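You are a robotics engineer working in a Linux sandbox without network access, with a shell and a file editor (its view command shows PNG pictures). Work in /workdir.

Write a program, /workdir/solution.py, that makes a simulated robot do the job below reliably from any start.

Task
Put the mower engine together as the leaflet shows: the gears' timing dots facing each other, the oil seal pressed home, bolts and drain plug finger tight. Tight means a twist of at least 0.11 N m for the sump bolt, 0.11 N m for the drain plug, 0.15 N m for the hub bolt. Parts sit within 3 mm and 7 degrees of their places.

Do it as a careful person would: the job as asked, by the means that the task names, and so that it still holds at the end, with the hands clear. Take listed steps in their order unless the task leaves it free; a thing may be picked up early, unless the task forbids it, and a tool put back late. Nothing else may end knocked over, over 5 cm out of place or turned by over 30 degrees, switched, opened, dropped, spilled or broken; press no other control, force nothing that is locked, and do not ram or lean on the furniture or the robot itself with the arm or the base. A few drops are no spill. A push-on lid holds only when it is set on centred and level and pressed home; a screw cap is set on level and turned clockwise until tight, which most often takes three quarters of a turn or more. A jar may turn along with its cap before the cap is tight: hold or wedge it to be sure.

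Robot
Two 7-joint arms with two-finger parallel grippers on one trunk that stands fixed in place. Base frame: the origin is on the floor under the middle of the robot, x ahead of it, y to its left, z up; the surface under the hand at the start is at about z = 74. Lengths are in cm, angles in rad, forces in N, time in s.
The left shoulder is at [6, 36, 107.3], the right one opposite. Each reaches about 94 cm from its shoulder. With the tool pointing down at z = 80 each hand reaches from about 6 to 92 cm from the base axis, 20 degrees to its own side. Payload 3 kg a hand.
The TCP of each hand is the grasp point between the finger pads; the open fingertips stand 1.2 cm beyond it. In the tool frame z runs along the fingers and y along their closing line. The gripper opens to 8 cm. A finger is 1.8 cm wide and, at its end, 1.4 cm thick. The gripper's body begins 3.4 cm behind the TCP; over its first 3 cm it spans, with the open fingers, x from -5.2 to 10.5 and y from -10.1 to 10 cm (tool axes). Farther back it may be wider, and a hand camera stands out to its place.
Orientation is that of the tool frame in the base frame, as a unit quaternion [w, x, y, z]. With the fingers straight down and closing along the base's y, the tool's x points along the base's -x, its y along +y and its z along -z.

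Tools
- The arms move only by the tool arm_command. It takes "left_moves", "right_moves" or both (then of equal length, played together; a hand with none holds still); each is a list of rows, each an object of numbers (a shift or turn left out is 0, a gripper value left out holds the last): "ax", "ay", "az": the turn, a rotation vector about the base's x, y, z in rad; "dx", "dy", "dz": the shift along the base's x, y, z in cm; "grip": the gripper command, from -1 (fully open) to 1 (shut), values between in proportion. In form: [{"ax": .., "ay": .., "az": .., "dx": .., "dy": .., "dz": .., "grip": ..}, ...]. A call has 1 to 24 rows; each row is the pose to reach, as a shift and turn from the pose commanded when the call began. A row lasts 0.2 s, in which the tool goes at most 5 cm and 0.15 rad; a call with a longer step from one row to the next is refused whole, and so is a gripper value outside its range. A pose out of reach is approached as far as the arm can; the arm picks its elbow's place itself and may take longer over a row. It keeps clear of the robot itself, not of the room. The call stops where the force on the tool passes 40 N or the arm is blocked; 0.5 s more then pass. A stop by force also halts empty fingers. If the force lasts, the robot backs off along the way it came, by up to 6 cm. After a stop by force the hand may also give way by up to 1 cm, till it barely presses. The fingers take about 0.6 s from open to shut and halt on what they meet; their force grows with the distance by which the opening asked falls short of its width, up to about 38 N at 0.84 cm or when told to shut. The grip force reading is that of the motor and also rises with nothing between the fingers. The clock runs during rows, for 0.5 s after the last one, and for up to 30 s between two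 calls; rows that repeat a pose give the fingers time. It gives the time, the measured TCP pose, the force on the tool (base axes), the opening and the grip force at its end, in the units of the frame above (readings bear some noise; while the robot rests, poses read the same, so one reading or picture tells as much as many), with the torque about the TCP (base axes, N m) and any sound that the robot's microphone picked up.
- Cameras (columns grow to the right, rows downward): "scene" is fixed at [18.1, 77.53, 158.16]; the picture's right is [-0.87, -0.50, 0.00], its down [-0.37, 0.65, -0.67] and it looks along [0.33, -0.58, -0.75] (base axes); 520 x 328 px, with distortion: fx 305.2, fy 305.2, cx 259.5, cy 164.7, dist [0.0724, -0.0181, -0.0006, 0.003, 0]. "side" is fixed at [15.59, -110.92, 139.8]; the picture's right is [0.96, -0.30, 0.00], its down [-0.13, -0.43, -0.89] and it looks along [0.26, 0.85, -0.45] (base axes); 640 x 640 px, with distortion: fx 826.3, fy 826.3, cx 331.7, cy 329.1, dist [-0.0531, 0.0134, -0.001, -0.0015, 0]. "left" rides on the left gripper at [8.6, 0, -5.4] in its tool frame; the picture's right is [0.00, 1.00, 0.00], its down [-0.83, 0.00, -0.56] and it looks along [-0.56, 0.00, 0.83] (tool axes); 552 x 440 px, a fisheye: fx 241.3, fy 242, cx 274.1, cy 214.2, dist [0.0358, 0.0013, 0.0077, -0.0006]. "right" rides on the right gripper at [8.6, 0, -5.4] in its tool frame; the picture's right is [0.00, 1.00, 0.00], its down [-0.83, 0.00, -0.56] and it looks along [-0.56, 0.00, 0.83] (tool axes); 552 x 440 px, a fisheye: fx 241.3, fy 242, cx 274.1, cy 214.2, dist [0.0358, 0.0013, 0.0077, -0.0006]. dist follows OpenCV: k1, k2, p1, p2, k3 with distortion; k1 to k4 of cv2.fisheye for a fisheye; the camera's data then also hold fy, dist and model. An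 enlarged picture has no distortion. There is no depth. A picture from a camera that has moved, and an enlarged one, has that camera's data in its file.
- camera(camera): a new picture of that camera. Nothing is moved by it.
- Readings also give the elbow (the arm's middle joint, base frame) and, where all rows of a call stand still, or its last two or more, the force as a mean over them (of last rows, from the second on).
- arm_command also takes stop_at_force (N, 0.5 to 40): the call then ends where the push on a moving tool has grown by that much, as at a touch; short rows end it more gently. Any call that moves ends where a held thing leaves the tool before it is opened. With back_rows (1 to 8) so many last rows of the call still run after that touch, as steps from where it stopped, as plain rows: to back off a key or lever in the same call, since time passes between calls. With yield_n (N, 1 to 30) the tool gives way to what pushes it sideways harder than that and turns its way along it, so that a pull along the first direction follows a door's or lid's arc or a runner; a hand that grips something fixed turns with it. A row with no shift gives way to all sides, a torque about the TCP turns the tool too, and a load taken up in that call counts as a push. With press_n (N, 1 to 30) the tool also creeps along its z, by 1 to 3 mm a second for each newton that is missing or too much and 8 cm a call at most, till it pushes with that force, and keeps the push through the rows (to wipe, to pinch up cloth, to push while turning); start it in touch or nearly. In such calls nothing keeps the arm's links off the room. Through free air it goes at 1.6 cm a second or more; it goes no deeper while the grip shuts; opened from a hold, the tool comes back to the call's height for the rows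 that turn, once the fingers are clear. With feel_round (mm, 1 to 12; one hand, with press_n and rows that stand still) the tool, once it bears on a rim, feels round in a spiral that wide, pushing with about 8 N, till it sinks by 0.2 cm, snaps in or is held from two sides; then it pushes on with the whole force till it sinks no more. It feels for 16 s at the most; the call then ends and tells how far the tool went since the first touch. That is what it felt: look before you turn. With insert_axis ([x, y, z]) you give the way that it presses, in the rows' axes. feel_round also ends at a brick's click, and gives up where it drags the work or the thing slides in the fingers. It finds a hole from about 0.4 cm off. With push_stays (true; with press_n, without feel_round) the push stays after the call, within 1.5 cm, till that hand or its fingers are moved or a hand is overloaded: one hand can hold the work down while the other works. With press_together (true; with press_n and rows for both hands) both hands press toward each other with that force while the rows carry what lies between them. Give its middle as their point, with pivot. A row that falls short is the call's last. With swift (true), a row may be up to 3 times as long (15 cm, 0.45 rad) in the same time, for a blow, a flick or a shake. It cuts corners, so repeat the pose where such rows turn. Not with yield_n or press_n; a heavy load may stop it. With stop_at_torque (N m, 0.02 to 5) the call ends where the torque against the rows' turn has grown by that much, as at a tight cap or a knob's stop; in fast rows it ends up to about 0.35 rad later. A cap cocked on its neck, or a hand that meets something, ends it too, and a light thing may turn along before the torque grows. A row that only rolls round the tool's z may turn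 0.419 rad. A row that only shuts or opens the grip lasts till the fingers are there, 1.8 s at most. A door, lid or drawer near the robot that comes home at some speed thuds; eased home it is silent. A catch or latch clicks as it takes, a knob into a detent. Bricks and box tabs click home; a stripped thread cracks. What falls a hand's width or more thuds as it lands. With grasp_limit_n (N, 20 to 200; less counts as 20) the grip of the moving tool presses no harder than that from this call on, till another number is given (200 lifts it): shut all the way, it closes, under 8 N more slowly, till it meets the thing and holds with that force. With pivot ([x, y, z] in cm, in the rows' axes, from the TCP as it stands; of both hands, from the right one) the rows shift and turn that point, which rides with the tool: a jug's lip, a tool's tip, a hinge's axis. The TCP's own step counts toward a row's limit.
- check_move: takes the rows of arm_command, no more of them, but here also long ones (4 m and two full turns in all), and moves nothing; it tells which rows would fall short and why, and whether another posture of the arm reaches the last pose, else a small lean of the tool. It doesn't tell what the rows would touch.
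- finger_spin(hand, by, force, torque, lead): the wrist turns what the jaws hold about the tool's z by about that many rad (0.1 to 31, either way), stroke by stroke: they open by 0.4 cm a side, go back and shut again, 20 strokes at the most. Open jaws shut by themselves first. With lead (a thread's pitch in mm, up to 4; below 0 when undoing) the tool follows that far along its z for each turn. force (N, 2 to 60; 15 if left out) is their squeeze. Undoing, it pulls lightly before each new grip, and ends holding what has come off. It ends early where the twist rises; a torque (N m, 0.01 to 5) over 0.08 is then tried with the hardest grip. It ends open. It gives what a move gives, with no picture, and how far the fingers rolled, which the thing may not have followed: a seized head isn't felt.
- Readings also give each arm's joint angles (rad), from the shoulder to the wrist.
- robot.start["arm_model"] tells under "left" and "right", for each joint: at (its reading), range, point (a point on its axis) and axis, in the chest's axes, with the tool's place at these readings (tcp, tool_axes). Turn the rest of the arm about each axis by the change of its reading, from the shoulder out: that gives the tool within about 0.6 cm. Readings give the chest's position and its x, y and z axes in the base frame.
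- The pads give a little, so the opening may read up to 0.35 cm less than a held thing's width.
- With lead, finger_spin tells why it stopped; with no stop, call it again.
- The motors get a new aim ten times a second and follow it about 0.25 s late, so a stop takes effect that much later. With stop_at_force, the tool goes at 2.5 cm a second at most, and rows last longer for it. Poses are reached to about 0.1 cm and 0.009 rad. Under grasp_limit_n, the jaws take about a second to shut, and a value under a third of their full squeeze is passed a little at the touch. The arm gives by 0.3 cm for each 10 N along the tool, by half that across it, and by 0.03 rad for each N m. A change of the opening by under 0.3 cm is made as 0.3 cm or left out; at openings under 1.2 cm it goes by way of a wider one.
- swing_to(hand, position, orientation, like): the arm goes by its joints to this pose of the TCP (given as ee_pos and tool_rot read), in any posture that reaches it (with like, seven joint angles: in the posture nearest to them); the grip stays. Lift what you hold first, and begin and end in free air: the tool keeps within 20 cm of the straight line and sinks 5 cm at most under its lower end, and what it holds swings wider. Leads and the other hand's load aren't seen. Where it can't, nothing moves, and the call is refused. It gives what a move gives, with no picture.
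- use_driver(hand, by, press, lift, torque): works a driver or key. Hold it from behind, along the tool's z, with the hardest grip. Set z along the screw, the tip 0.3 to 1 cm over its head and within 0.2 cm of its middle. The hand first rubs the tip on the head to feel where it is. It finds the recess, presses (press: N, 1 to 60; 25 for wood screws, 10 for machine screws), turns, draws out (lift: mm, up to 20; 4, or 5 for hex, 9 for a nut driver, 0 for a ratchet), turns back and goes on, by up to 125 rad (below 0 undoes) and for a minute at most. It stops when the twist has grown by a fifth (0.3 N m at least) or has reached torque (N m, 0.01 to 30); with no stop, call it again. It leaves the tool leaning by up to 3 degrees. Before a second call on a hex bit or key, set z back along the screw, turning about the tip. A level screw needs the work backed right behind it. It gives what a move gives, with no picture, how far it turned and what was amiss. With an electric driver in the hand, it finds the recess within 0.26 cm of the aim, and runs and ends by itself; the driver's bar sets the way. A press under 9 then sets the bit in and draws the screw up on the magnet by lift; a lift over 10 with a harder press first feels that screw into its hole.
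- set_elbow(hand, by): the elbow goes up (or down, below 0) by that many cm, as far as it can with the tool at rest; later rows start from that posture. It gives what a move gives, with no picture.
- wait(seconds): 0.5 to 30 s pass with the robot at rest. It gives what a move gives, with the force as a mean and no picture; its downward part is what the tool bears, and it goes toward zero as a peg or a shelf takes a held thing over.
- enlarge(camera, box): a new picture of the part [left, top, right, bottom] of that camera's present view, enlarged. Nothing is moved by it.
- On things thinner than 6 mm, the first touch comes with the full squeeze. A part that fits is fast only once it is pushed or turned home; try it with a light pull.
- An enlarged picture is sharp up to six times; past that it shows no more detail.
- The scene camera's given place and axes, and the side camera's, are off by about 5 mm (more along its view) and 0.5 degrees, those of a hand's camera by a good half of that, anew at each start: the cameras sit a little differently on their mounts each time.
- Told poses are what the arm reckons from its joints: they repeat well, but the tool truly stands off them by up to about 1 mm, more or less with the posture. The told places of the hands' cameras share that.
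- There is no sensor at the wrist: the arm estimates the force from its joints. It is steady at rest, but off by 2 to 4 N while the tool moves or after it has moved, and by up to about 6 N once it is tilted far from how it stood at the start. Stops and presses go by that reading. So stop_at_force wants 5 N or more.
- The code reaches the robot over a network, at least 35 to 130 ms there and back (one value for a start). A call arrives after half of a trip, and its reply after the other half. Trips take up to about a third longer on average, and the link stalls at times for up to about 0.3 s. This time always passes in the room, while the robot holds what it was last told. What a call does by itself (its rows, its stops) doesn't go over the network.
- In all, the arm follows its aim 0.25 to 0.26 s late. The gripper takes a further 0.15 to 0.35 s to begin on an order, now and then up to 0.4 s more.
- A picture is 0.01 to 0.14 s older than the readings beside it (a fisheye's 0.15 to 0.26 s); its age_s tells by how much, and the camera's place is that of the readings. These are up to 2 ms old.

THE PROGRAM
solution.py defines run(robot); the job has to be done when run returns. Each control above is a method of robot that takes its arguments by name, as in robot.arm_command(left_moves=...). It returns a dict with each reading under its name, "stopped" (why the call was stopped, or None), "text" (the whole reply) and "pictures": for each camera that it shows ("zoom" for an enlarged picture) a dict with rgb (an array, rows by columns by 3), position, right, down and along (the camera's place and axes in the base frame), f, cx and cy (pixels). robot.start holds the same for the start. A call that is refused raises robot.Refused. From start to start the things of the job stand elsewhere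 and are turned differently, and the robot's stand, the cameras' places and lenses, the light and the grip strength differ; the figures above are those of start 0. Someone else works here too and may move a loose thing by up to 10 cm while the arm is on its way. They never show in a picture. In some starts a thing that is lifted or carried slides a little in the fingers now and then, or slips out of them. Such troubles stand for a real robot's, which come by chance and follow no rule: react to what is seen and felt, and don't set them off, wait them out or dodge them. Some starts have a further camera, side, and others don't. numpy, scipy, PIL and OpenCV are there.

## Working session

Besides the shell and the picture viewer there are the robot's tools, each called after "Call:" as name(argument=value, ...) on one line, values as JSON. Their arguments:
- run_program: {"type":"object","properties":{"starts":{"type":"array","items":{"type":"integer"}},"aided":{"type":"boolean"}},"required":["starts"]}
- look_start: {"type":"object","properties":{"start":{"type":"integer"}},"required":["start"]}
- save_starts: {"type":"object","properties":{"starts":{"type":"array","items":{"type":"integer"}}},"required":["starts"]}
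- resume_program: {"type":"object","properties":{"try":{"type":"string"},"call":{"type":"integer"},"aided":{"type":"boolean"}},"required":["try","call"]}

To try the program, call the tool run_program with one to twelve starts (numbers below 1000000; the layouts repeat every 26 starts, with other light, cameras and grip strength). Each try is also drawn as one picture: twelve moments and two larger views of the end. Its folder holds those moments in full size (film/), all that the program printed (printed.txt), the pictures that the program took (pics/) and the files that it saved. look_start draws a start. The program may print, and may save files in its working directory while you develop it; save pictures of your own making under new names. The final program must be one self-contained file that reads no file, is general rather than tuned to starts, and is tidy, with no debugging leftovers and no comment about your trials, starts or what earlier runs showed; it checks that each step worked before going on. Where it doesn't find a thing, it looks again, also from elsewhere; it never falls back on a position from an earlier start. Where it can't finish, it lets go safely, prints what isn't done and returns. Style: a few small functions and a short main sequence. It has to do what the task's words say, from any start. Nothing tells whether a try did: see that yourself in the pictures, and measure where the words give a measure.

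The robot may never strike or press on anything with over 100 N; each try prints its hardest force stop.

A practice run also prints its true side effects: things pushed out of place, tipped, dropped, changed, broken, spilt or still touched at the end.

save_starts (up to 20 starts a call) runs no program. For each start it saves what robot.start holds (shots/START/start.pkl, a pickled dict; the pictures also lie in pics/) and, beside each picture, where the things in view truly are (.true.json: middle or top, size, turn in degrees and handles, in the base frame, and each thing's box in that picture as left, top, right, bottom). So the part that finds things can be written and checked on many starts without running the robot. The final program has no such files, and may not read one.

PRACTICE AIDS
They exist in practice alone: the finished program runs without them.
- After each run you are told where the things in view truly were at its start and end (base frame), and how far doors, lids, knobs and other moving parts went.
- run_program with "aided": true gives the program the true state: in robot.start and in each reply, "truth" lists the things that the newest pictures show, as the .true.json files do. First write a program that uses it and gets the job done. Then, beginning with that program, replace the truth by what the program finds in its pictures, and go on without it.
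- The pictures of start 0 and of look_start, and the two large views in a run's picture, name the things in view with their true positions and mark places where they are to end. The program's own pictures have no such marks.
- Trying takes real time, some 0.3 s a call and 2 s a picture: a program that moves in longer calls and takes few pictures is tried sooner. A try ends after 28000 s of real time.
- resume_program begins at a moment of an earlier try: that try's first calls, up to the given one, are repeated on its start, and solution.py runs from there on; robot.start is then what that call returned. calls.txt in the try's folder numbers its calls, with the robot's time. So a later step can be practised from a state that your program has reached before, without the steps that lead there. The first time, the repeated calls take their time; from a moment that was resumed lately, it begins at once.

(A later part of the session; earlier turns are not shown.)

```bash
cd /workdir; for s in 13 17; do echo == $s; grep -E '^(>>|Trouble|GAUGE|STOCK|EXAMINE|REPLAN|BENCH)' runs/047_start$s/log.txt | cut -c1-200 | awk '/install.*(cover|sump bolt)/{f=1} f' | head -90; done
```

```text
== 13
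>> install 400 t913 cover
>> approach 400 t913 cover@[-9.3, 21.3, 2.7] left cost 3.8 w4.36 o5.260000000000001 to [0.0, 0.0, 8.1]/0
>> pick 410 t933 cover@[-9.3, 21.4, 2.6] left cost 3.8 w4.36 o5.260000000000001 to [0.0, 0.0, 8.1]/0
>> insert 413 t939 left cost 3.8 w4.36 o5.260000000000001 to [0.0, 0.0, 8.1]/0
Trouble: the cover does not go in.
>> withdraw 467 t1057
>> set_down 467 t1057   
>> take_stock 482 t1112
STOCK ['leaflet@[28.0, 11.5, 13.0]', 'hub@[20.0, 17.0, 1.6]', 'pulley@[1.4, 39.7, 1.0]', 'seal@[-2.3, -20.4, 0.5]', 'drain plug@[-6.0, -37.3, 4.7]', 'sump bolt@[-11.1, -42.2, 0.7]/84', 'sump bolt@[-17
>> install 518 t1166 cover
>> approach 518 t1166 cover@[-9.6, 21.5, 2.9] left cost 4.4 w4.36 o5.260000000000001 to [0.0, 0.0, 8.1]/0
>> pick 525 t1205 cover@[-9.4, 21.4, 2.8] left cost 4.4 w4.36 o5.260000000000001 to [0.0, 0.0, 8.1]/0
>> insert 528 t1211 left cost 4.4 w4.36 o5.260000000000001 to [0.0, 0.0, 8.1]/0
Trouble: the cover does not go in.
>> withdraw 582 t1327
>> set_down 582 t1327   
>> take_stock 597 t1381
STOCK ['leaflet@[27.5, 10.5, 13.0]', 'hub@[19.9, 17.0, 1.6]', 'pulley@[1.5, 39.7, 0.9]', 'seal@[-2.4, -20.4, 0.5]', 'drain plug@[-6.0, -37.2, 4.6]', 'sump bolt@[-17.8, -16.8, 0.7]/84', 'sump bolt@[-11
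>> install 632 t1433 cover
>> approach 632 t1433 cover@[-9.5, 21.4, 2.7] left cost 5.5 w4.36 o5.260000000000001 to [0.0, 0.0, 8.1]/0
>> pick 639 t1472 cover@[-9.5, 21.3, 2.6] left cost 5.5 w4.36 o5.260000000000001 to [0.0, 0.0, 8.1]/0
>> insert 642 t1478 left cost 5.5 w4.36 o5.260000000000001 to [0.0, 0.0, 8.1]/0
>> gauge 657 t1520  cover@[0.0, 0.0, 10.8] 1.50
GAUGE cover 0.36 z 8.48 share 0.68
>> gauge 662 t1527  cover@[0.0, 0.0, 10.8] 1.50
GAUGE cover 0.28 z 8.40 share 0.71
Trouble: the cover sits 0.3 cm too high.
>> withdraw 664 t1527
>> take_stock 665 t1530
STOCK ['leaflet@[27.5, 11.0, 13.0]', 'hub@[19.9, 17.1, 1.7]', 'pulley@[1.5, 39.7, 0.9]', 'seal@[-2.3, -20.3, 0.5]', 'drain plug@[-6.0, -37.2, 4.6]', 'sump bolt@[-17.7, -16.7, 0.7]/83', 'sump bolt@[-11
>> install 699 t1588 cover
>> gauge 701 t1622  cover@[0.0, 0.0, 10.8] 1.50
GAUGE cover 0.20 z 8.32 share 0.70
>> install 703 t1622 sump bolt
>> approach 703 t1622 sump bolt@[-17.7, -16.7, 0.7]/83 left cost 2.7 w0.769999991707599 o1.669999991707599 to [4.5, 9.0, 9.5]/0
>> pick 711 t1642 sump bolt@[-17.9, -16.9, 0.7]/84 left cost 2.7 w0.769999991707599 o1.669999991707599 to [4.5, 9.0, 9.5]/0
>> insert 714 t1649 left cost 2.7 w0.769999991707599 o1.669999991707599 to [4.5, 9.0, 9.5]/0
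>> gauge 732 t1701  sump bolt@[4.5, 9.0, 10.3] 3.24
GAUGE sump bolt 0.03 z 7.75 share 0.80
>> install 734 t1701 sump bolt
>> approach 734 t1701 sump bolt@[-11.1, -42.1, 0.7]/83 right cost 4.5 w1.25 o2.15 to [4.3, -4.8, 7.7]/0
>> pick 744 t1720 sump bolt@[-11.0, -42.3, 0.7]/84 right cost 4.5 w1.25 o2.15 to [4.3, -4.8, 7.7]/0
>> insert 747 t1728 right cost 4.5 w1.25 o2.15 to [4.3, -4.8, 7.7]/0
>> gauge 763 t1774  sump bolt@[4.3, -4.8, 10.3] 1.50
GAUGE sump bolt -0.11 z 7.61 share 0.84
>> install 765 t1774 sump bolt
>> approach 765 t1774 sump bolt@[-10.8, -26.1, 0.7]/84 left cost 5.1 wNone o2.25 to [17.5, -21.4, 0.4]/84
>> shift 775 t1798 sump bolt@[-10.9, -26.3, 0.7]/83 left cost 5.1 wNone o2.25 to [17.5, -21.4, 0.4]/84
>> pick 775 t1798 sump bolt@[-10.9, -26.3, 0.7]/83 left cost 5.1 wNone o2.25 to [17.5, -21.4, 0.4]/84
>> set_down 778 t1806   
Trouble: the sump bolt slipped out.
>> withdraw 781 t1817
>> take_stock 784 t1824
EXAMINE 827 sump bolt@[-0.7, -25.5, 0.6]/84 -> sump bolt@[-0.7, -25.4, 0.6]/83 score 0.82 halo 0.05 
STOCK ['leaflet@[27.5, 11.0, 13.0]', 'hub@[19.9, 17.1, 1.7]', 'pulley@[1.5, 39.7, 0.8]', 'seal@[-2.3, -20.4, 0.5]', 'drain plug@[-5.9, -37.3, 4.6]', 'hub bolt@[-14.1, -1.0, 0.9]/74', 'sump bolt@[-2.0,
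>> install 827 t1927 sump bolt
>> approach 827 t1927 sump bolt@[-0.7, -25.4, 0.6]/83 right cost 3.5 w1.25 o2.15 to [-8.0, -4.9, 7.7]/0
>> pick 836 t1953 sump bolt@[-0.7, -25.4, 0.7]/83 right cost 3.5 w1.25 o2.15 to [-8.0, -4.9, 7.7]/0
>> insert 839 t1960 right cost 3.5 w1.25 o2.15 to [-8.0, -4.9, 7.7]/0
>> gauge 881 t2021  sump bolt@[-8.0, -4.9, 10.3] 1.50
GAUGE sump bolt -0.04 z 7.68 share 0.82
>> install 883 t2021 sump bolt
>> approach 883 t2021 sump bolt@[-2.0, -34.9, 0.6]/83 left cost 3.6 wNone o2.25 to [19.0, -24.4, 0.4]/83
>> shift 893 t2045 sump bolt@[-2.1, -35.0, 0.7]/83 left cost 3.6 wNone o2.25 to [19.0, -24.4, 0.4]/83
>> pick 893 t2045 sump bolt@[-2.1, -35.0, 0.7]/83 left cost 3.6 wNone o2.25 to [19.0, -24.4, 0.4]/83
>> set_down 896 t2052   
>> approach 906 t2079 sump bolt@[20.0, -22.0, 0.6]/83 left cost 3.9 w1.25 o2.15 to [-6.3, 7.9, 7.7]/0
>> pick 915 t2096 sump bolt@[20.0, -22.0, 0.6]/84 left cost 3.9 w1.25 o2.15 to [-6.3, 7.9, 7.7]/0
>> insert 918 t2103 left cost 3.9 w1.25 o2.15 to [-6.3, 7.9, 7.7]/0
>> gauge 935 t2158  sump bolt@[-6.3, 7.9, 10.3] 1.50
GAUGE sump bolt -0.40 z 7.32 share 0.29
>> gauge 940 t2165  sump bolt@[-6.3, 7.9, 10.3] 1.50
GAUGE sump bolt -0.02 z 7.70 share 0.22
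Trouble: the sump bolt is not seen in its place.
>> withdraw 942 t2165
>> take_stock 943 t2168
EXAMINE 985 sump bolt@[4.3, 8.3, 13.7] -> sump bolt@[4.3, 8.0, 15.5]/180 score 0.33 halo 0.06 
EXAMINE 993 sump bolt@[-6.3, 7.9, 1.9] -> sump bolt@[-7.8, 8.3, 6.0]/73 score 0.27 halo 0.04 
EXAMINE 1001 sump bolt@[5.1, -4.7, 10.7] -> sump bolt@[4.2, -4.8, 10.2] score 0.76 halo 0.03 
STOCK ['leaflet@[28.0, 11.0, 13.0]', 'hub@[19.9, 17.1, 1.8]', 'pulley@[1.6, 39.7, 0.9]', 'seal@[-2.3, -20.3, 0.5]', 'drain plug@[-5.9, -37.3, 4.6]', 'hub bolt@[-14.2, -1.0, 0.9]/74', 'sump bolt@[4.2, 
>> install 1001 t2300 sump bolt
>> approach 1001 t2300 sump bolt@[4.2, -4.8, 10.2] right cost 2.9 w1.25 o2.15 to [-6.3, 7.9, 7.7]/0
>> pick 1009 t2320 sump bolt@[4.4, -4.8, 10.3] right cost 2.9 w1.25 o2.15 to [-6.3, 7.9, 7.7]/0
>> insert 1012 t2326 right cost 2.9 w1.25 o2.15 to [-6.3, 7.9, 7.7]/0
>> gauge 1028 t2374  sump bolt@[-6.3, 7.9, 10.3] 1.50
GAUGE sump bolt -0.17 z 7.55 share 0.82
>> tighten 1030 t2374 sump bolt@[-8.0, -4.9, 10.3]
>> gauge 1054 t2429  sump bolt@[-8.0, -4.9, 9.9] 0.80
GAUGE sump bolt 0.02 z 7.37 share 0.86
>> gauge 1081 t2490  sump bolt@[-8.0, -4.9, 9.7] 0.80
== 17
>> install 379 t841 cover
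>> approach 379 t841 cover@[-5.5, 25.0, 2.5] left cost 4.2 w4.36 o5.260000000000001 to [0.0, 0.0, 8.1]/0
>> pick 389 t863 cover@[-5.3, 25.0, 2.6] left cost 4.2 w4.36 o5.260000000000001 to [0.0, 0.0, 8.1]/0
>> insert 392 t869 left cost 4.2 w4.36 o5.260000000000001 to [0.0, 0.0, 8.1]/0
>> gauge 407 t910  cover@[0.0, 0.0, 10.8] 1.50
GAUGE cover 0.09 z 8.21 share 0.77
>> install 409 t910 sump bolt
>> approach 409 t910 sump bolt@[-17.1, -38.0, 0.7]/84 right cost 3.3 w0.769999991707599 o1.669999991707599 to [4.3, -4.8, 9.5]/0
>> pick 419 t937 sump bolt@[-17.2, -37.9, 0.7]/83 right cost 3.3 w0.769999991707599 o1.669999991707599 to [4.3, -4.8, 9.5]/0
>> insert 422 t946 right cost 3.3 w0.769999991707599 o1.669999991707599 to [4.3, -4.8, 9.5]/0
>> gauge 437 t986  sump bolt@[4.3, -4.8, 10.3] 3.24
GAUGE sump bolt -0.11 z 7.61 share 0.85
>> install 439 t986 sump bolt
>> approach 439 t986 sump bolt@[19.2, -12.8, 0.7]/84 right cost 6.2 w0.769999991707599 o1.669999991707599 to [-8.0, -4.9, 9.2]/0
>> pick 448 t1003 sump bolt@[19.3, -12.9, 0.6]/84 right cost 6.2 w0.769999991707599 o1.669999991707599 to [-8.0, -4.9, 9.2]/0
>> insert 451 t1010 right cost 6.2 w0.769999991707599 o1.669999991707599 to [-8.0, -4.9, 9.2]/0
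>> gauge 467 t1047  sump bolt@[-8.0, -4.9, 10.3] 2.96
GAUGE sump bolt -0.02 z 7.70 share 0.76
>> install 469 t1047 sump bolt
>> approach 469 t1047 sump bolt@[-3.4, -44.5, 0.7]/84 right cost 2.3 wNone o5.75 to [-8.6, 22.2, 0.4]/84
>> shift 478 t1070 sump bolt@[-3.3, -44.5, 0.6]/83 right cost 2.3 wNone o5.75 to [-8.6, 22.2, 0.4]/84
>> pick 478 t1070 sump bolt@[-3.3, -44.5, 0.6]/83 right cost 2.3 wNone o5.75 to [-8.6, 22.2, 0.4]/84
>> set_down 481 t1076   
>> approach 499 t1139 sump bolt@[-10.0, 20.0, 0.6]/84 right cost 3.3 w0.769999991707599 o1.669999991707599 to [-6.3, 7.9, 9.5]/0
>> pick 508 t1160 sump bolt@[-10.1, 20.0, 0.7]/83 right cost 3.3 w0.769999991707599 o1.669999991707599 to [-6.3, 7.9, 9.5]/0
>> insert 511 t1166 right cost 3.3 w0.769999991707599 o1.669999991707599 to [-6.3, 7.9, 9.5]/0
>> gauge 523 t1193  sump bolt@[-6.3, 7.9, 10.3] 3.24
GAUGE sump bolt -0.15 z 7.57 share 0.82
>> install 525 t1193 sump bolt
Trouble: the sump bolt is not in sight.
>> withdraw 525 t1193
>> take_stock 526 t1196
EXAMINE 568 sump bolt@[-10.0, -5.4, 1.3]/84 -> sump bolt@[-8.7, -5.2, 3.2]/180 score 0.39 halo 0.00 
EXAMINE 576 sump bolt@[-3.0, 12.3, 1.3]/84 -> sump bolt@[-3.1, 10.2, 1.2]/83 score 0.30 halo 0.00 
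EXAMINE 584 sump bolt@[-6.3, 7.9, 9.1] -> sump bolt@[-6.3, 7.9, 10.3] score 0.67 halo 0.04 
STOCK ['leaflet@[26.0, 4.5, 13.0]', 'hub@[18.5, 8.5, 1.8]', 'pulley@[17.3, 40.7, 0.8]', 'seal@[17.8, -2.8, 0.4]', 'drain plug@[-6.0, -37.3, 4.6]', 'hub bolt@[21.5, -22.9, 0.9]/74', 'sump bolt@[-6.3, 7
>> install 584 t1331 sump bolt
>> approach 584 t1331 sump bolt@[-6.3, 7.9, 10.3] left cost 2.5 w1.25 o2.15 to [4.5, 9.0, 7.7]/0
>> pick 591 t1347 sump bolt@[-6.3, 7.8, 10.3] left cost 2.5 w1.25 o2.15 to [4.5, 9.0, 7.7]/0
>> insert 594 t1353 left cost 2.5 w1.25 o2.15 to [4.5, 9.0, 7.7]/0
>> gauge 609 t1394  sump bolt@[4.5, 9.0, 10.3] 1.50
GAUGE sump bolt -0.02 z 7.70 share 0.76
>> tighten 611 t1394 sump bolt@[-8.0, -4.9, 10.3]
>> gauge 636 t1452  sump bolt@[-8.0, -4.9, 10.0] 0.80
GAUGE sump bolt -0.15 z 7.22 share 0.70
>> gauge 663 t1516  sump bolt@[-8.0, -4.9, 9.6] 0.80
GAUGE sump bolt 0.01 z 7.00 share 0.69
>> gauge 684 t1556  sump bolt@[-8.0, -4.9, 9.6] 0.80
GAUGE sump bolt -0.01 z 6.98 share 0.77
>> tighten 686 t1556 sump bolt@[4.5, 9.0, 10.3]
>> gauge 712 t1615  sump bolt@[4.5, 9.0, 10.0] 0.80
GAUGE sump bolt -0.03 z 7.33 share 0.81
>> gauge 733 t1664  sump bolt@[4.5, 9.0, 9.6] 0.80
GAUGE sump bolt -0.01 z 6.99 share 0.79
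>> gauge 756 t1708  sump bolt@[4.5, 9.0, 9.6] 0.80
GAUGE sump bolt -0.19 z 6.80 share 0.84
>> tighten 758 t1708 sump bolt@[4.3, -4.8, 10.2]
>> gauge 783 t1762  sump bolt@[4.3, -4.8, 9.9] 0.80
GAUGE sump bolt 0.06 z 7.39 share 0.79
>> gauge 804 t1806  sump bolt@[4.3, -4.8, 9.7] 0.80
GAUGE sump bolt -0.00 z 7.11 share 0.74
>> gauge 839 t1877  sump bolt@[4.3, -4.8, 9.6] 0.80
GAUGE sump bolt -0.10 z 6.89 share 0.80
>> tighten 841 t1877 sump bolt@[-6.3, 7.9, 10.2]
>> gauge 866 t1931  sump bolt@[-6.3, 7.9, 9.8] 0.80
GAUGE sump bolt -0.55 z 6.69 share 0.22
>> gauge 893 t1991  sump bolt@[-6.3, 7.9, 9.6] 0.80
GAUGE sump bolt -0.32 z 6.67 share 0.28
>> gauge 920 t2051  sump bolt@[-6.3, 7.9, 9.6] 0.80
GAUGE sump bolt -0.42 z 6.57 share 0.26
>> gauge 947 t2110  sump bolt@[-6.3, 7.9, 9.6] 0.80
GAUGE sump bolt -0.32 z 6.67 share 0.25
>> gauge 968 t2157  sump bolt@[-6.3, 7.9, 9.6] 0.80
GAUGE sump bolt -0.36 z 6.63 share 0.17
Trouble: the sump bolt does not get tight.
>> withdraw 971 t2160
>> take_stock 972 t2162
STOCK ['leaflet@[26.0, 4.5, 13.0]', 'hub@[18.5, 8.5, 1.7]', 'pulley@[17.3, 40.8, 0.9]', 'seal@[17.9, -2.6, 0.5]', 'drain plug@[-5.9, -37.3, 4.6]', 'hub bolt@[21.4, -23.1, 0.9]/74'] 3
>> tighten 1016 t2255 sump bolt@[-6.3, 7.9, 9.6]
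>> gauge 1041 t2314  sump bolt@[-6.3, 7.9, 9.6] 0.80
GAUGE sump bolt -0.34 z 6.65 share 0.14
>> gauge 1068 t2376  sump bolt@[-6.3, 7.9, 9.6] 0.80
GAUGE sump bolt -0.51 z 6.48 share 0.20
Trouble: the sump bolt does not get tight.
>> withdraw 1075 t2389
>> take_stock 1077 t2393
STOCK ['leaflet@[26.0, 4.5, 13.0]', 'hub@[18.6, 8.7, 1.5]', 'pulley@[17.2, 40.8, 0.7]', 'seal@[18.0, -2.9, 0.5]', 'drain plug@[-5.9, -37.3, 4.6]', 'hub bolt@[21.4, -22.9, 0.8]/74'] 4
>> tighten 1112 t2448 sump bolt@[-6.3, 7.9, 9.6]
>> gauge 1141 t2525  sump bolt@[-6.3, 7.9, 9.6] 0.80
GAUGE sump bolt -0.36 z 6.63 share 0.21
```

```bash
cd /workdir; cat src/h_recognise.py
```

```text
# ---------------------------------------------------------------------------------- recognition

GREY = (.01, .03)
HUES = {'strainer': (.165, .35), 'washer': (.16, .33), 'sump bolt': (.11, .44), 'spool': (.28, .42),
        'seal': (.265, .12), 'hub': (.61, 0), 'governor gear': (-.245, -.24), 'camshaft': (.064, .167),
        'gasket': (.4, .05)}
HOLDERS = {'washer': [(-13.5, -21.3, 1.4)], 'gasket': [(9.7, -29, 1.2)], 'drain plug': [(-5.97, -37.3, 3.53)],
           'camshaft': [(9, 31.2, .4)]}
ROLLERS = (*THREADED, 'dowel', 'strainer', 'spool')
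REVERSIBLE = ('strainer', 'washer', 'dowel', 'seal', 'pulley')
CASE_PIECES = Model([prism for prism in CASE.prisms if prism is not PLATE]), Model([PLATE])
LEAFLET = Model([box(k, 26.4 - k, -21, 21, 0, min(26.6, 2 * k + 2), seen='') for k in range(13)])


def chart(scene, step):
    """A grid of spots over the bench top."""
    xs, ys = np.arange(-24, 52, step), np.arange(-54, 74, step)
    return carry(scene.bench, grid(xs, ys, [0])).reshape(len(xs), len(ys), 3)


def gather(views, images, points):
    """The pictures' values at the points, one layer for each view; nan where a view doesn't tell."""
    values = np.full((len(views), *points.shape[:-1]), np.nan, 'f4')
    for layer, view, image in zip(values, views, images):
        pixels = view.pixels(points)
        inside = view.covers(pixels)
        u, v = (pixels[inside] + .5).astype(int).T
        layer[inside] = image[v, u]
    return values


def average(values, axis=0, least=1):
    return np.nansum(values, axis) / np.maximum(np.isfinite(values).sum(axis), least)


def widened(mask, cells):
    size = 2 * math.ceil(cells) + 1
    return cv2.dilate(mask.astype('u1'), cv2.getStructuringElement(cv2.MORPH_ELLIPSE, (size, size))) > 0


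def flesh(model, frame):
    """Some points of a resting model that show its own colour from above."""
    if tilt_of(frame) > .6 and model.radius < 1.2:
        return carry(frame, grid((-.15, .15), (-.15, .15), np.linspace(.3, model.height - .3, 8)))
    points = np.concatenate([rim - out * min(prism.wall or prism.radius, .7) / 2 + prism.high * Z
                             for prism in model.prisms for rim, out in [next(Prism.outlines(prism, .5))]])
    points = points[~model.hides(points + .2 * Z, 500 * Z)] - .05 * Z
    return carry(frame, points[::1 + len(points) // 50])


def resting_poses(kind):
    """The ways that a part may rest, with its middle above the origin."""
    model = MODELS[kind]
    ways = [(np.eye(4), 60 if model.radius > 5 else 1)] * (kind not in THREADED)
    ways += [(model.tipped(model.rests[1]), 30)] if kind in ROLLERS else []
    for frame, count in ways:
        yield spins(count) @ shifted(frame, -carry(frame, model.height / 2 * Z) * [1, 1, 0])


def halo(thing, views, tints):
    """How much the surroundings of a thing have its colour."""
    screens = [(thing.model, thing.frame)]
    return average(np.concatenate([tint[view.outlined(screens, .8) & ~view.outlined(screens, .35)]
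                                   for view, tint in zip(views, tints)]))


def tint_of(kind, view, screens, margin=0):
    """How well the pixels have a part's colour; nan on and round the hand and the known things of like colour."""
    tint = view.likeness(HUES.get(kind, GREY))
    tint = np.maximum(tint, view.likeness(GREY)) if kind == 'camshaft' else tint
    covered, unknown = view.outlined(view.screens, .3), np.zeros(tint.shape, bool)
    pieces = [(piece, frame) for model, frame in screens for piece in (CASE_PIECES if model is CASE else [model])]
    for model, frame in sorted(pieces, key=lambda piece: -piece[1][2, 3] - piece[0].height):
        shown = view.outlined([(model, frame)], .1) & ~covered
        if model is LEAFLET or tint[shown].sum() > .25 * shown.sum():
            unknown |= view.outlined([(model, frame)], margin) if margin else shown
        covered |= shown
    return np.where(unknown | view.outlined(view.screens, .3), np.nan, tint)


def colour_misfit(view, tint, point, reach, chance):
    """A function that tells how far sets of points are from just covering the tinted pixels near a point."""
    scale, tinted = view.scale(point), cv2.blur(np.nan_to_num(tint).astype('f4'), (3, 3)) > .45
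    away = cv2.distanceTransform((~tinted).astype('u1'), cv2.DIST_L2, 3) / scale
    away = np.log1p(np.minimum(away, np.where(np.isnan(tint), .25, 6)) / .1)
    blob = np.argwhere(tinted)[:, ::-1]
    blob = blob[norm(blob - view.pixels(point), axis=1) < reach * scale]
    blob = chance.choice(blob, 40).astype('f4') if len(blob) else np.zeros((1, 2), 'f4')

    def misfit(points):
        pixels = view.pixels(points).astype('f4')
        left_out = np.sqrt(abs(((pixels ** 2).sum(-1)[..., None] - 2 * pixels @ blob.T).min(1) + (blob ** 2).sum(1)))
        return (np.nan_to_num(gather([view], [away], points)[0], nan=1.25).mean(1)
                + np.log1p(np.maximum(np.minimum(left_out / scale / reach, 1) - .04, 0) / .04).mean(1))

    return misfit


def fill_colour(thing, views, tints, chance, count=240):
    """Clearly different frames in which a thing covers just the tinted pixels, and the measure of misfit."""
    model, big = thing.model, thing.model.radius > 5
    centre, skin = model.height / 2 * Z, model.skin(model.radius / 12)
    skin = chance.choice(skin[model.distance(skin) > -.02], 100)
    reach = norm(skin - centre, axis=1).max() + 1.5
    misfits = [colour_misfit(view, tint, thing.middle, reach, chance) for view, tint in zip(views, tints)]

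    def misfit(frames):
        return np.mean([each(spread(frames, skin)) for each in misfits], 0)

    frames, costs = np.tile(pose(thing.middle), (count, 1, 1)), np.full(count, np.inf)
    frames[:, :3, :3] = turn(chance.normal(0, .25 if big else 9, (count, 3)) * (1, 1, 0)) @ spins(count)[:, :3, :3]
    for step in np.geomspace(.5, .02, 80):
        tried, (shifts, turns) = frames.copy(), chance.normal(0, step, (2, count, 3)) * (chance.random((2, count, 1)) < .6)
        tried[:, :3, 3] += (1.5 + model.radius / 2) * shifts
        tried[:, :3, :3] = turn(turns) @ tried[:, :3, :3]
        new = misfit(tried @ pose(-centre)) + 9 * big * (tried[:, 2, 2] < .5)
        frames[new < costs], costs = tried[new < costs], np.minimum(new, costs)
    chosen = []
    for frame in frames[costs.argsort()[:150]] @ pose(-centre):
        if len(chosen) < 4 and all(abs(frame[:3, 2] @ other[:3, 2]) < .93 or big and frame[:3, 0] @ other[:3, 0] < .95
                                   for other in chosen):
            chosen.append(frame)
    return chosen, misfit


def guesses(scene, thing, views, frames):
    """The frames, also end for end, and the best fit of each way that the thing can rest near the first one."""
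    model, centre = thing.model, thing.model.height / 2 * Z
    if model.radius > 5:
        return frames
    first, rested, shifts = Thing(thing.kind, frames[0]), [], grid(*[np.linspace(-1.2, 1.2, 17)] * 2, [0])
    for tilt in model.rests:
        rest = shifted(model.tipped(tilt), -carry(model.tipped(tilt), centre) * (1, 1, 0))
        turns = flat(*first.middle[:2], scene.floor(first.foot)) @ spins(36 if 0 < tilt < math.pi else 1) @ rest
        rested.append(likeliest(model, views, turns, shifts, .15, scene.screens(thing), .02))
    return [*rested, *frames, *(frame @ pose(2 * centre, turn(math.pi * X)) for frame in frames)]


def clearance(scene, thing):
    """How far points on a thing are from all other things; below 0 where they would lie inside."""
    points = carry(thing.frame, thing.model.skin(.5))
    return np.min([model.distance(carry(inv(frame), points)) for model, frame in scene.screens(thing)], 0)


def buried(scene, thing):
    return np.mean(clearance(scene, thing) < -.25) > .1


def plausibility(scene, thing):
    """A bonus for a pose of rest on a floor, and a cost for one that sinks in or that nothing props up."""
    height = thing.foot[2] - scene.floor(thing.foot)
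    if abs(height) < .1 and abs(np.array(thing.model.rests) - tilt_of(thing.frame)).min() < .01:
        return .06
    return -.15 * (clearance(scene, thing).min() > .4) - (height < -.5 and thing.model.radius < 5)


def identify(scene, thing, views):
    """Fit a thing to close pictures in whatever pose suits them best; returns how convincing that is."""
    model, screens, centre = thing.model, scene.screens(thing), thing.model.height / 2 * Z
    tints, fits = [tint_of(thing.kind, view, screens) for view in views], []
    frames, misfit = fill_colour(thing, views, tints, scene.chance)
    sharp = [view.reddened() for view in views] if thing.kind == 'gasket' else views
    teeth = max(getattr(prism, 'count', 6 * (len(prism.circles) == 6)) for prism in model.prisms)
    for frame in [thing.frame, *guesses(scene, thing, sharp, frames)]:
        for span, reach in ((.6, .3), (.1, .15)):
            phases = frame @ spins(4 * teeth)[:4] if teeth else [frame]
            frame = likeliest(model, sharp, phases, grid(*[np.linspace(-span, span, 5)] * 3), max(.1, span / 2), screens)
            thing.frame = frame = refine(model, sharp, frame, (.2, .2, .2, .1, .1, .1), reach, screens, centre=centre)[0]
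        thing.frame, share = fit_tumbled(thing, sharp, frame, scene.floor(thing.foot), .12, screens)
        fits.append((share - .2 * misfit(thing.frame[None])[0] + plausibility(scene, thing), share, thing.frame))
    _, share, thing.frame = max(fits, key=lambda fit: fit[0])
    if thing.kind in REVERSIBLE and thing.frame[2, 2] < 0:
        thing.frame = thing.frame @ pose(2 * centre, turn(math.pi * X))
    thing.frame = laid(thing.frame) if thing.round or thing.lying else thing.frame
    tints = [view.likeness(HUES.get(thing.kind, GREY)) for view in views]
    tint = average(gather(views, tints, flesh(model, thing.frame)), None)
    spill = halo(thing, views, [tint_of(thing.kind, view, screens, .3) for view in views])
    return share * (.1 + tint) ** .25 * (1 - spill)


def examine(scene, thing):
    """Look closely from two sides how a thing rests; returns whether it is there at all."""
    points = thing.middle + (max(thing.model.radius, thing.model.height / 2) + 3) * np.r_[np.eye(3), -np.eye(3)]
    views = [peek(scene, thing).look(points)]
    views.append(peek(scene, thing, views[0].eye).look(points))
    there = identify(scene, thing, views) > .47 and not buried(scene, thing)
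    if there and thing.kind in DOTS:
        read_dot(scene, thing, views)
    return there


class Survey:
    """Pictures of the bench, and what in them is not yet explained."""

    def __init__(self, scene, views):
        self.scene, self.views = scene, views
        self.hidden = [view.outlined(view.screens, .5) for view in views]
        self.spots = chart(scene, .5)
        self.bare = (gather(views, self.masked([view.green for view in views]), self.spots) > 0).any(0)
        self.top = Prism(self.spots[~widened(~self.bare, 2)] * (1, 1, 0), 0, 0)
        self.explain([(CASE_PIECES[0] if model is CASE else model, frame) for model, frame in scene.screens()])

    def masked(self, images):
        return [np.where(hidden, np.nan, image) for hidden, image in zip(self.hidden, images)]

    def explain(self, screens, margin=.2):
        self.hidden = [hidden | view.outlined(screens, margin) for view, hidden in zip(self.views, self.hidden)]

    def add(self, thing):
        self.scene.things.append(thing)
        self.explain([(thing.model, thing.frame)], .2 if thing.kind in MODELS else 1)

    def near(self, point):
        return [view for view in self.views if view.covers(view.pixels(point), 10)]

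    def find_leaflet(self):
        """The leaflet stands where a straight edge of its width bounds the bare top."""
        bare = cv2.GaussianBlur(self.bare.astype('f4'), (0, 0), 1)
        outside = np.r_[grid((-1.5, -.5), np.linspace(-21, 21, 15)), grid((.5, 2, 4), (-23, -21.7, 21.7, 23))]
        inside = np.r_[grid((.5, 1.5), np.linspace(-19, 19, 15)), grid((.5, 2, 4), (-20.3, -19, 19, 20.3))]
        places, options = grid(np.arange(12, 44, .5), np.arange(-24, 24, .5)), []
        for yaw in np.radians(np.arange(-30, 31, 1.5)):
            cells = ((places[:, None] + np.r_[outside, inside] @ turn(yaw * Z)[:2, :2].T + (24.25, 54.25)) * 2).astype(int)
            values = bare[tuple(np.moveaxis(np.clip(cells, 0, np.array(bare.shape) - 1), -1, 0))]
            scores = values[:, :len(outside)].mean(1) - values[:, len(outside):].mean(1)
            options.append((scores.max(), flat(*places[scores.argmax()], 0, yaw)))
        score, frame = max(options, key=lambda option: option[0])
        if score > .35:
            self.add(Thing('leaflet', self.scene.bench @ frame, LEAFLET))

    def sightings(self, kind, images):
        """Poses in which the pictures' colours and edges suggest a part."""
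        model = MODELS[kind]
        step = np.clip(model.radius / 8, .3, .7)
        spots = chart(self.scene, step)
        spots[..., 2] = self.scene.floor(spots)
        for frames in resting_poses(kind):
            probe = min(flesh(model, frames[0]), key=lambda point: norm(point[:2]))
            tinted = average(gather(self.views, images, spots + probe[2] * Z)) > .4
            shifts = spots[widened(tinted, norm(probe[:2]) / step)]
            shifts = shifts[self.top.beside(shifts) < 1]
            scores = np.array([average(gather(self.views, images, flesh(model, frame) + shifts[:, None]), (0, 2), 16)
                               for frame in frames])
            some = scores.max(0, initial=0) > .3
            shifts, scores = shifts[some], scores[:, some]
            edges = np.full((len(self.views), *scores.shape), np.nan)
            for layer, view in zip(edges, self.views):
                seen = view.covers(view.pixels(shifts + probe), 10)
                if seen.any():
                    centre = shifts[seen].mean(0)
                    layer[:, seen] = search(model, [view], pose(centre) @ frames, shifts[seen] - centre, step)
            scores += average(edges)
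            for _ in range(3 if model.radius > 3 else 10):
                if scores.max(initial=0) > .6:
                    k, j = np.unravel_index(scores.argmax(), scores.shape)
                    yield shifted(frames[k], shifts[j])
                    scores[:, norm(shifts - shifts[j], axis=1) < max(1.2, model.height / 3)] = 0

    def confirm(self, thing, tint):
        """Take a close look at a doubtful sighting."""
        scene = self.scene
        views = [peek(scene, thing).look(thing.corners(2.5))]
        locate(scene, thing, views, 1., .2 if thing.upright else math.pi)
        share, tints = locate(scene, thing, views, .3), [views[0].likeness(HUES.get(thing.kind, GREY))]
        tint = max(tint, average(gather(views, tints, flesh(thing.model, thing.frame)), None))
        spill = halo(thing, views, [tint_of(thing.kind, views[0], scene.screens(), .3)])
        return share * tint ** .25 * (1 - spill) > .52 and not buried(scene, thing)

    def leads(self, kind):
        """Points where a lost part may be: patches of its colour, of about its size and near its trail."""
        scene, model, spots = self.scene, MODELS[kind], self.spots
        tints, size = [tint_of(kind, view, scene.screens(), .5) for view in self.views], max(model.radius, model.height / 2)
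        heights = scene.floor(spots + 15 * Z) - scene.level + np.linspace(.2, min(1.5 * size, 5), 5)[:, None, None]
        points = spots + heights[..., None] * Z
        tinted = (average(gather(self.views, tints, points), least=2) > .45) & (self.top.beside(spots) < 0)
        patches = cv2.connectedComponents(widened(tinted.any(0), size / 2).astype('u1'))[1]
        area, found = 5 * min(size, 4) * model.radius, [(1, np.r_[scene.trail[:2], scene.floor(scene.trail) + size / 2])]
        for patch in range(1, patches.max() + 1):
            cells = tinted & (patches == patch)
            found.append((abs(math.log(cells.any(0).sum() / area)) / 2, points[cells].mean(0)))
        return [point for _, point in sorted(found, key=lambda lead: lead[0] + norm((lead[1] - scene.trail)[:2]) / 20 + scene.whim() / 3)]

    def hunt(self, kind):
        """Follow the leads to a lost part, till it is found."""
        for point in self.leads(kind)[:5]:
            thing = Thing(kind, pose(point - MODELS[kind].height / 2 * Z))
            if len(self.scene.loose(kind)) < len(self.scene.seats(kind)) and examine(self.scene, thing):
                self.add(thing)

    def find(self, kind, former):
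        """Add the missing parts of a kind to the scene; they may be in a holder or where they were before."""
        scene, options = self.scene, []
        tints = [view.likeness(HUES.get(kind, GREY)) for view in self.views]
        fresh = self.masked(tints)
        known = former + [scene.bench @ flat(*at) for at in HOLDERS.get(kind, [])]
        known += scene.seats(kind) if kind == scene.task else []
        for k, frame in enumerate([*known, *self.sightings(kind, fresh)]):
            thing, new = Thing(kind, frame), k >= len(known)
            if views := self.near(thing.middle):
                share = locate(scene, thing, views, .6, .55 if kind == 'drain plug' else .2, False)
                tint = average(gather(self.views, fresh if new else tints, flesh(thing.model, thing.frame)), None, 16)
                score = share * tint ** .5 * (1 - (new and halo(thing, self.views, fresh)))
                stereo = sum((shows(scene, thing, view) or 0) > .7 for view in views) > 1
                sure = score * (1 - halo(thing, self.views, tints)) > .6 and stereo if new else score > .5
                options.append((score, thing, new, sure, tint))
        doubted = []
        for score, thing, new, sure, tint in sorted(options, key=lambda option: -option[0]):
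            others = [other.middle for other in scene.loose(kind) + doubted if other.upright == thing.upright]
            wanted = len(scene.loose(kind)) < len(scene.seats(kind)) and len(doubted) < 5 and score > .2
            if wanted and not (new and buried(scene, thing)) and all(norm(thing.middle - at) > 1.1 for at in others):
                if examine(scene, thing) if new and kind == scene.task else sure or self.confirm(thing, tint):
                    self.add(thing)
                else:
                    doubted.append(thing)

    def find_rest(self):
        """Whatever else stands on the bench becomes an obstacle, as high as the pictures allow."""
        scene, odd = self.scene, self.masked([~view.green for view in self.views])
        solid = np.array([average(gather(self.views, odd, self.spots + z * Z)) > .9 for z in np.arange(.3, 6, .5)])
        heights = .5 + .5 * np.cumprod(solid, 0).sum(0)
        taken = solid[0] & ~self.bare & (self.top.beside(self.spots) < 0) & (scene.floor(self.spots) == scene.level)
        taken = widened(~widened(~taken, 1), 1)
        tiles = cv2.connectedComponents(taken.astype('u1'))[1] + 1000 * (self.spots[..., :2] // 5 @ (1, 100))
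        for tile in np.unique(tiles[taken]):
            cells = taken & (tiles == tile)
            outline = np.pad(hull(self.spots[cells] * (1, 1, 0), 4), ((0, 0), (0, 1)), constant_values=.4)
            scene.things.append(Thing('obstacle', pose(scene.level * Z), Model([Prism(outline, 0, heights[cells].max(), seen='')])))
        scene.bare = self.spots[::4, ::4][(self.bare & (self.top.beside(self.spots) < -6))[::4, ::4]]


def take_stock(scene, views=()):
    """Look over the whole bench, and note anew where all loose things are."""
    views, former = [*views, *overview(scene)], scene.loose()
    scene.things = [thing for thing in scene.things if thing.seated or thing.kind in FIXTURES]
    survey = Survey(scene, views)
    survey.find_leaflet()
    for kind in sorted(FITS, key=lambda kind: (kind == scene.task, kind in ('hub bolt', 'dowel'), -MODELS[kind].radius)):
        if scene.seats(kind):
            survey.find(kind, [thing.frame for thing in former if thing.kind == kind])
    if scene.task and len(scene.loose(scene.task)) < len(scene.seats(scene.task)):
        survey.hunt(scene.task)
    for gear in scene.loose(*DOTS):
        read_dot(scene, gear, survey.near(gear.middle))
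    survey.find_rest()
    scene.just_seen = True


def check_bench(scene, view):
    """Raise Trouble if the picture shows bare bench top where a loose part should be."""
    for thing in scene.loose():
        points = flesh(thing.model, thing.frame)
        if view.sees(points, scene.screens(thing)).mean() > .8 and average(gather([view], [view.green], points), None) > .85:
            raise Trouble(f'the {thing.kind} has been moved')
```

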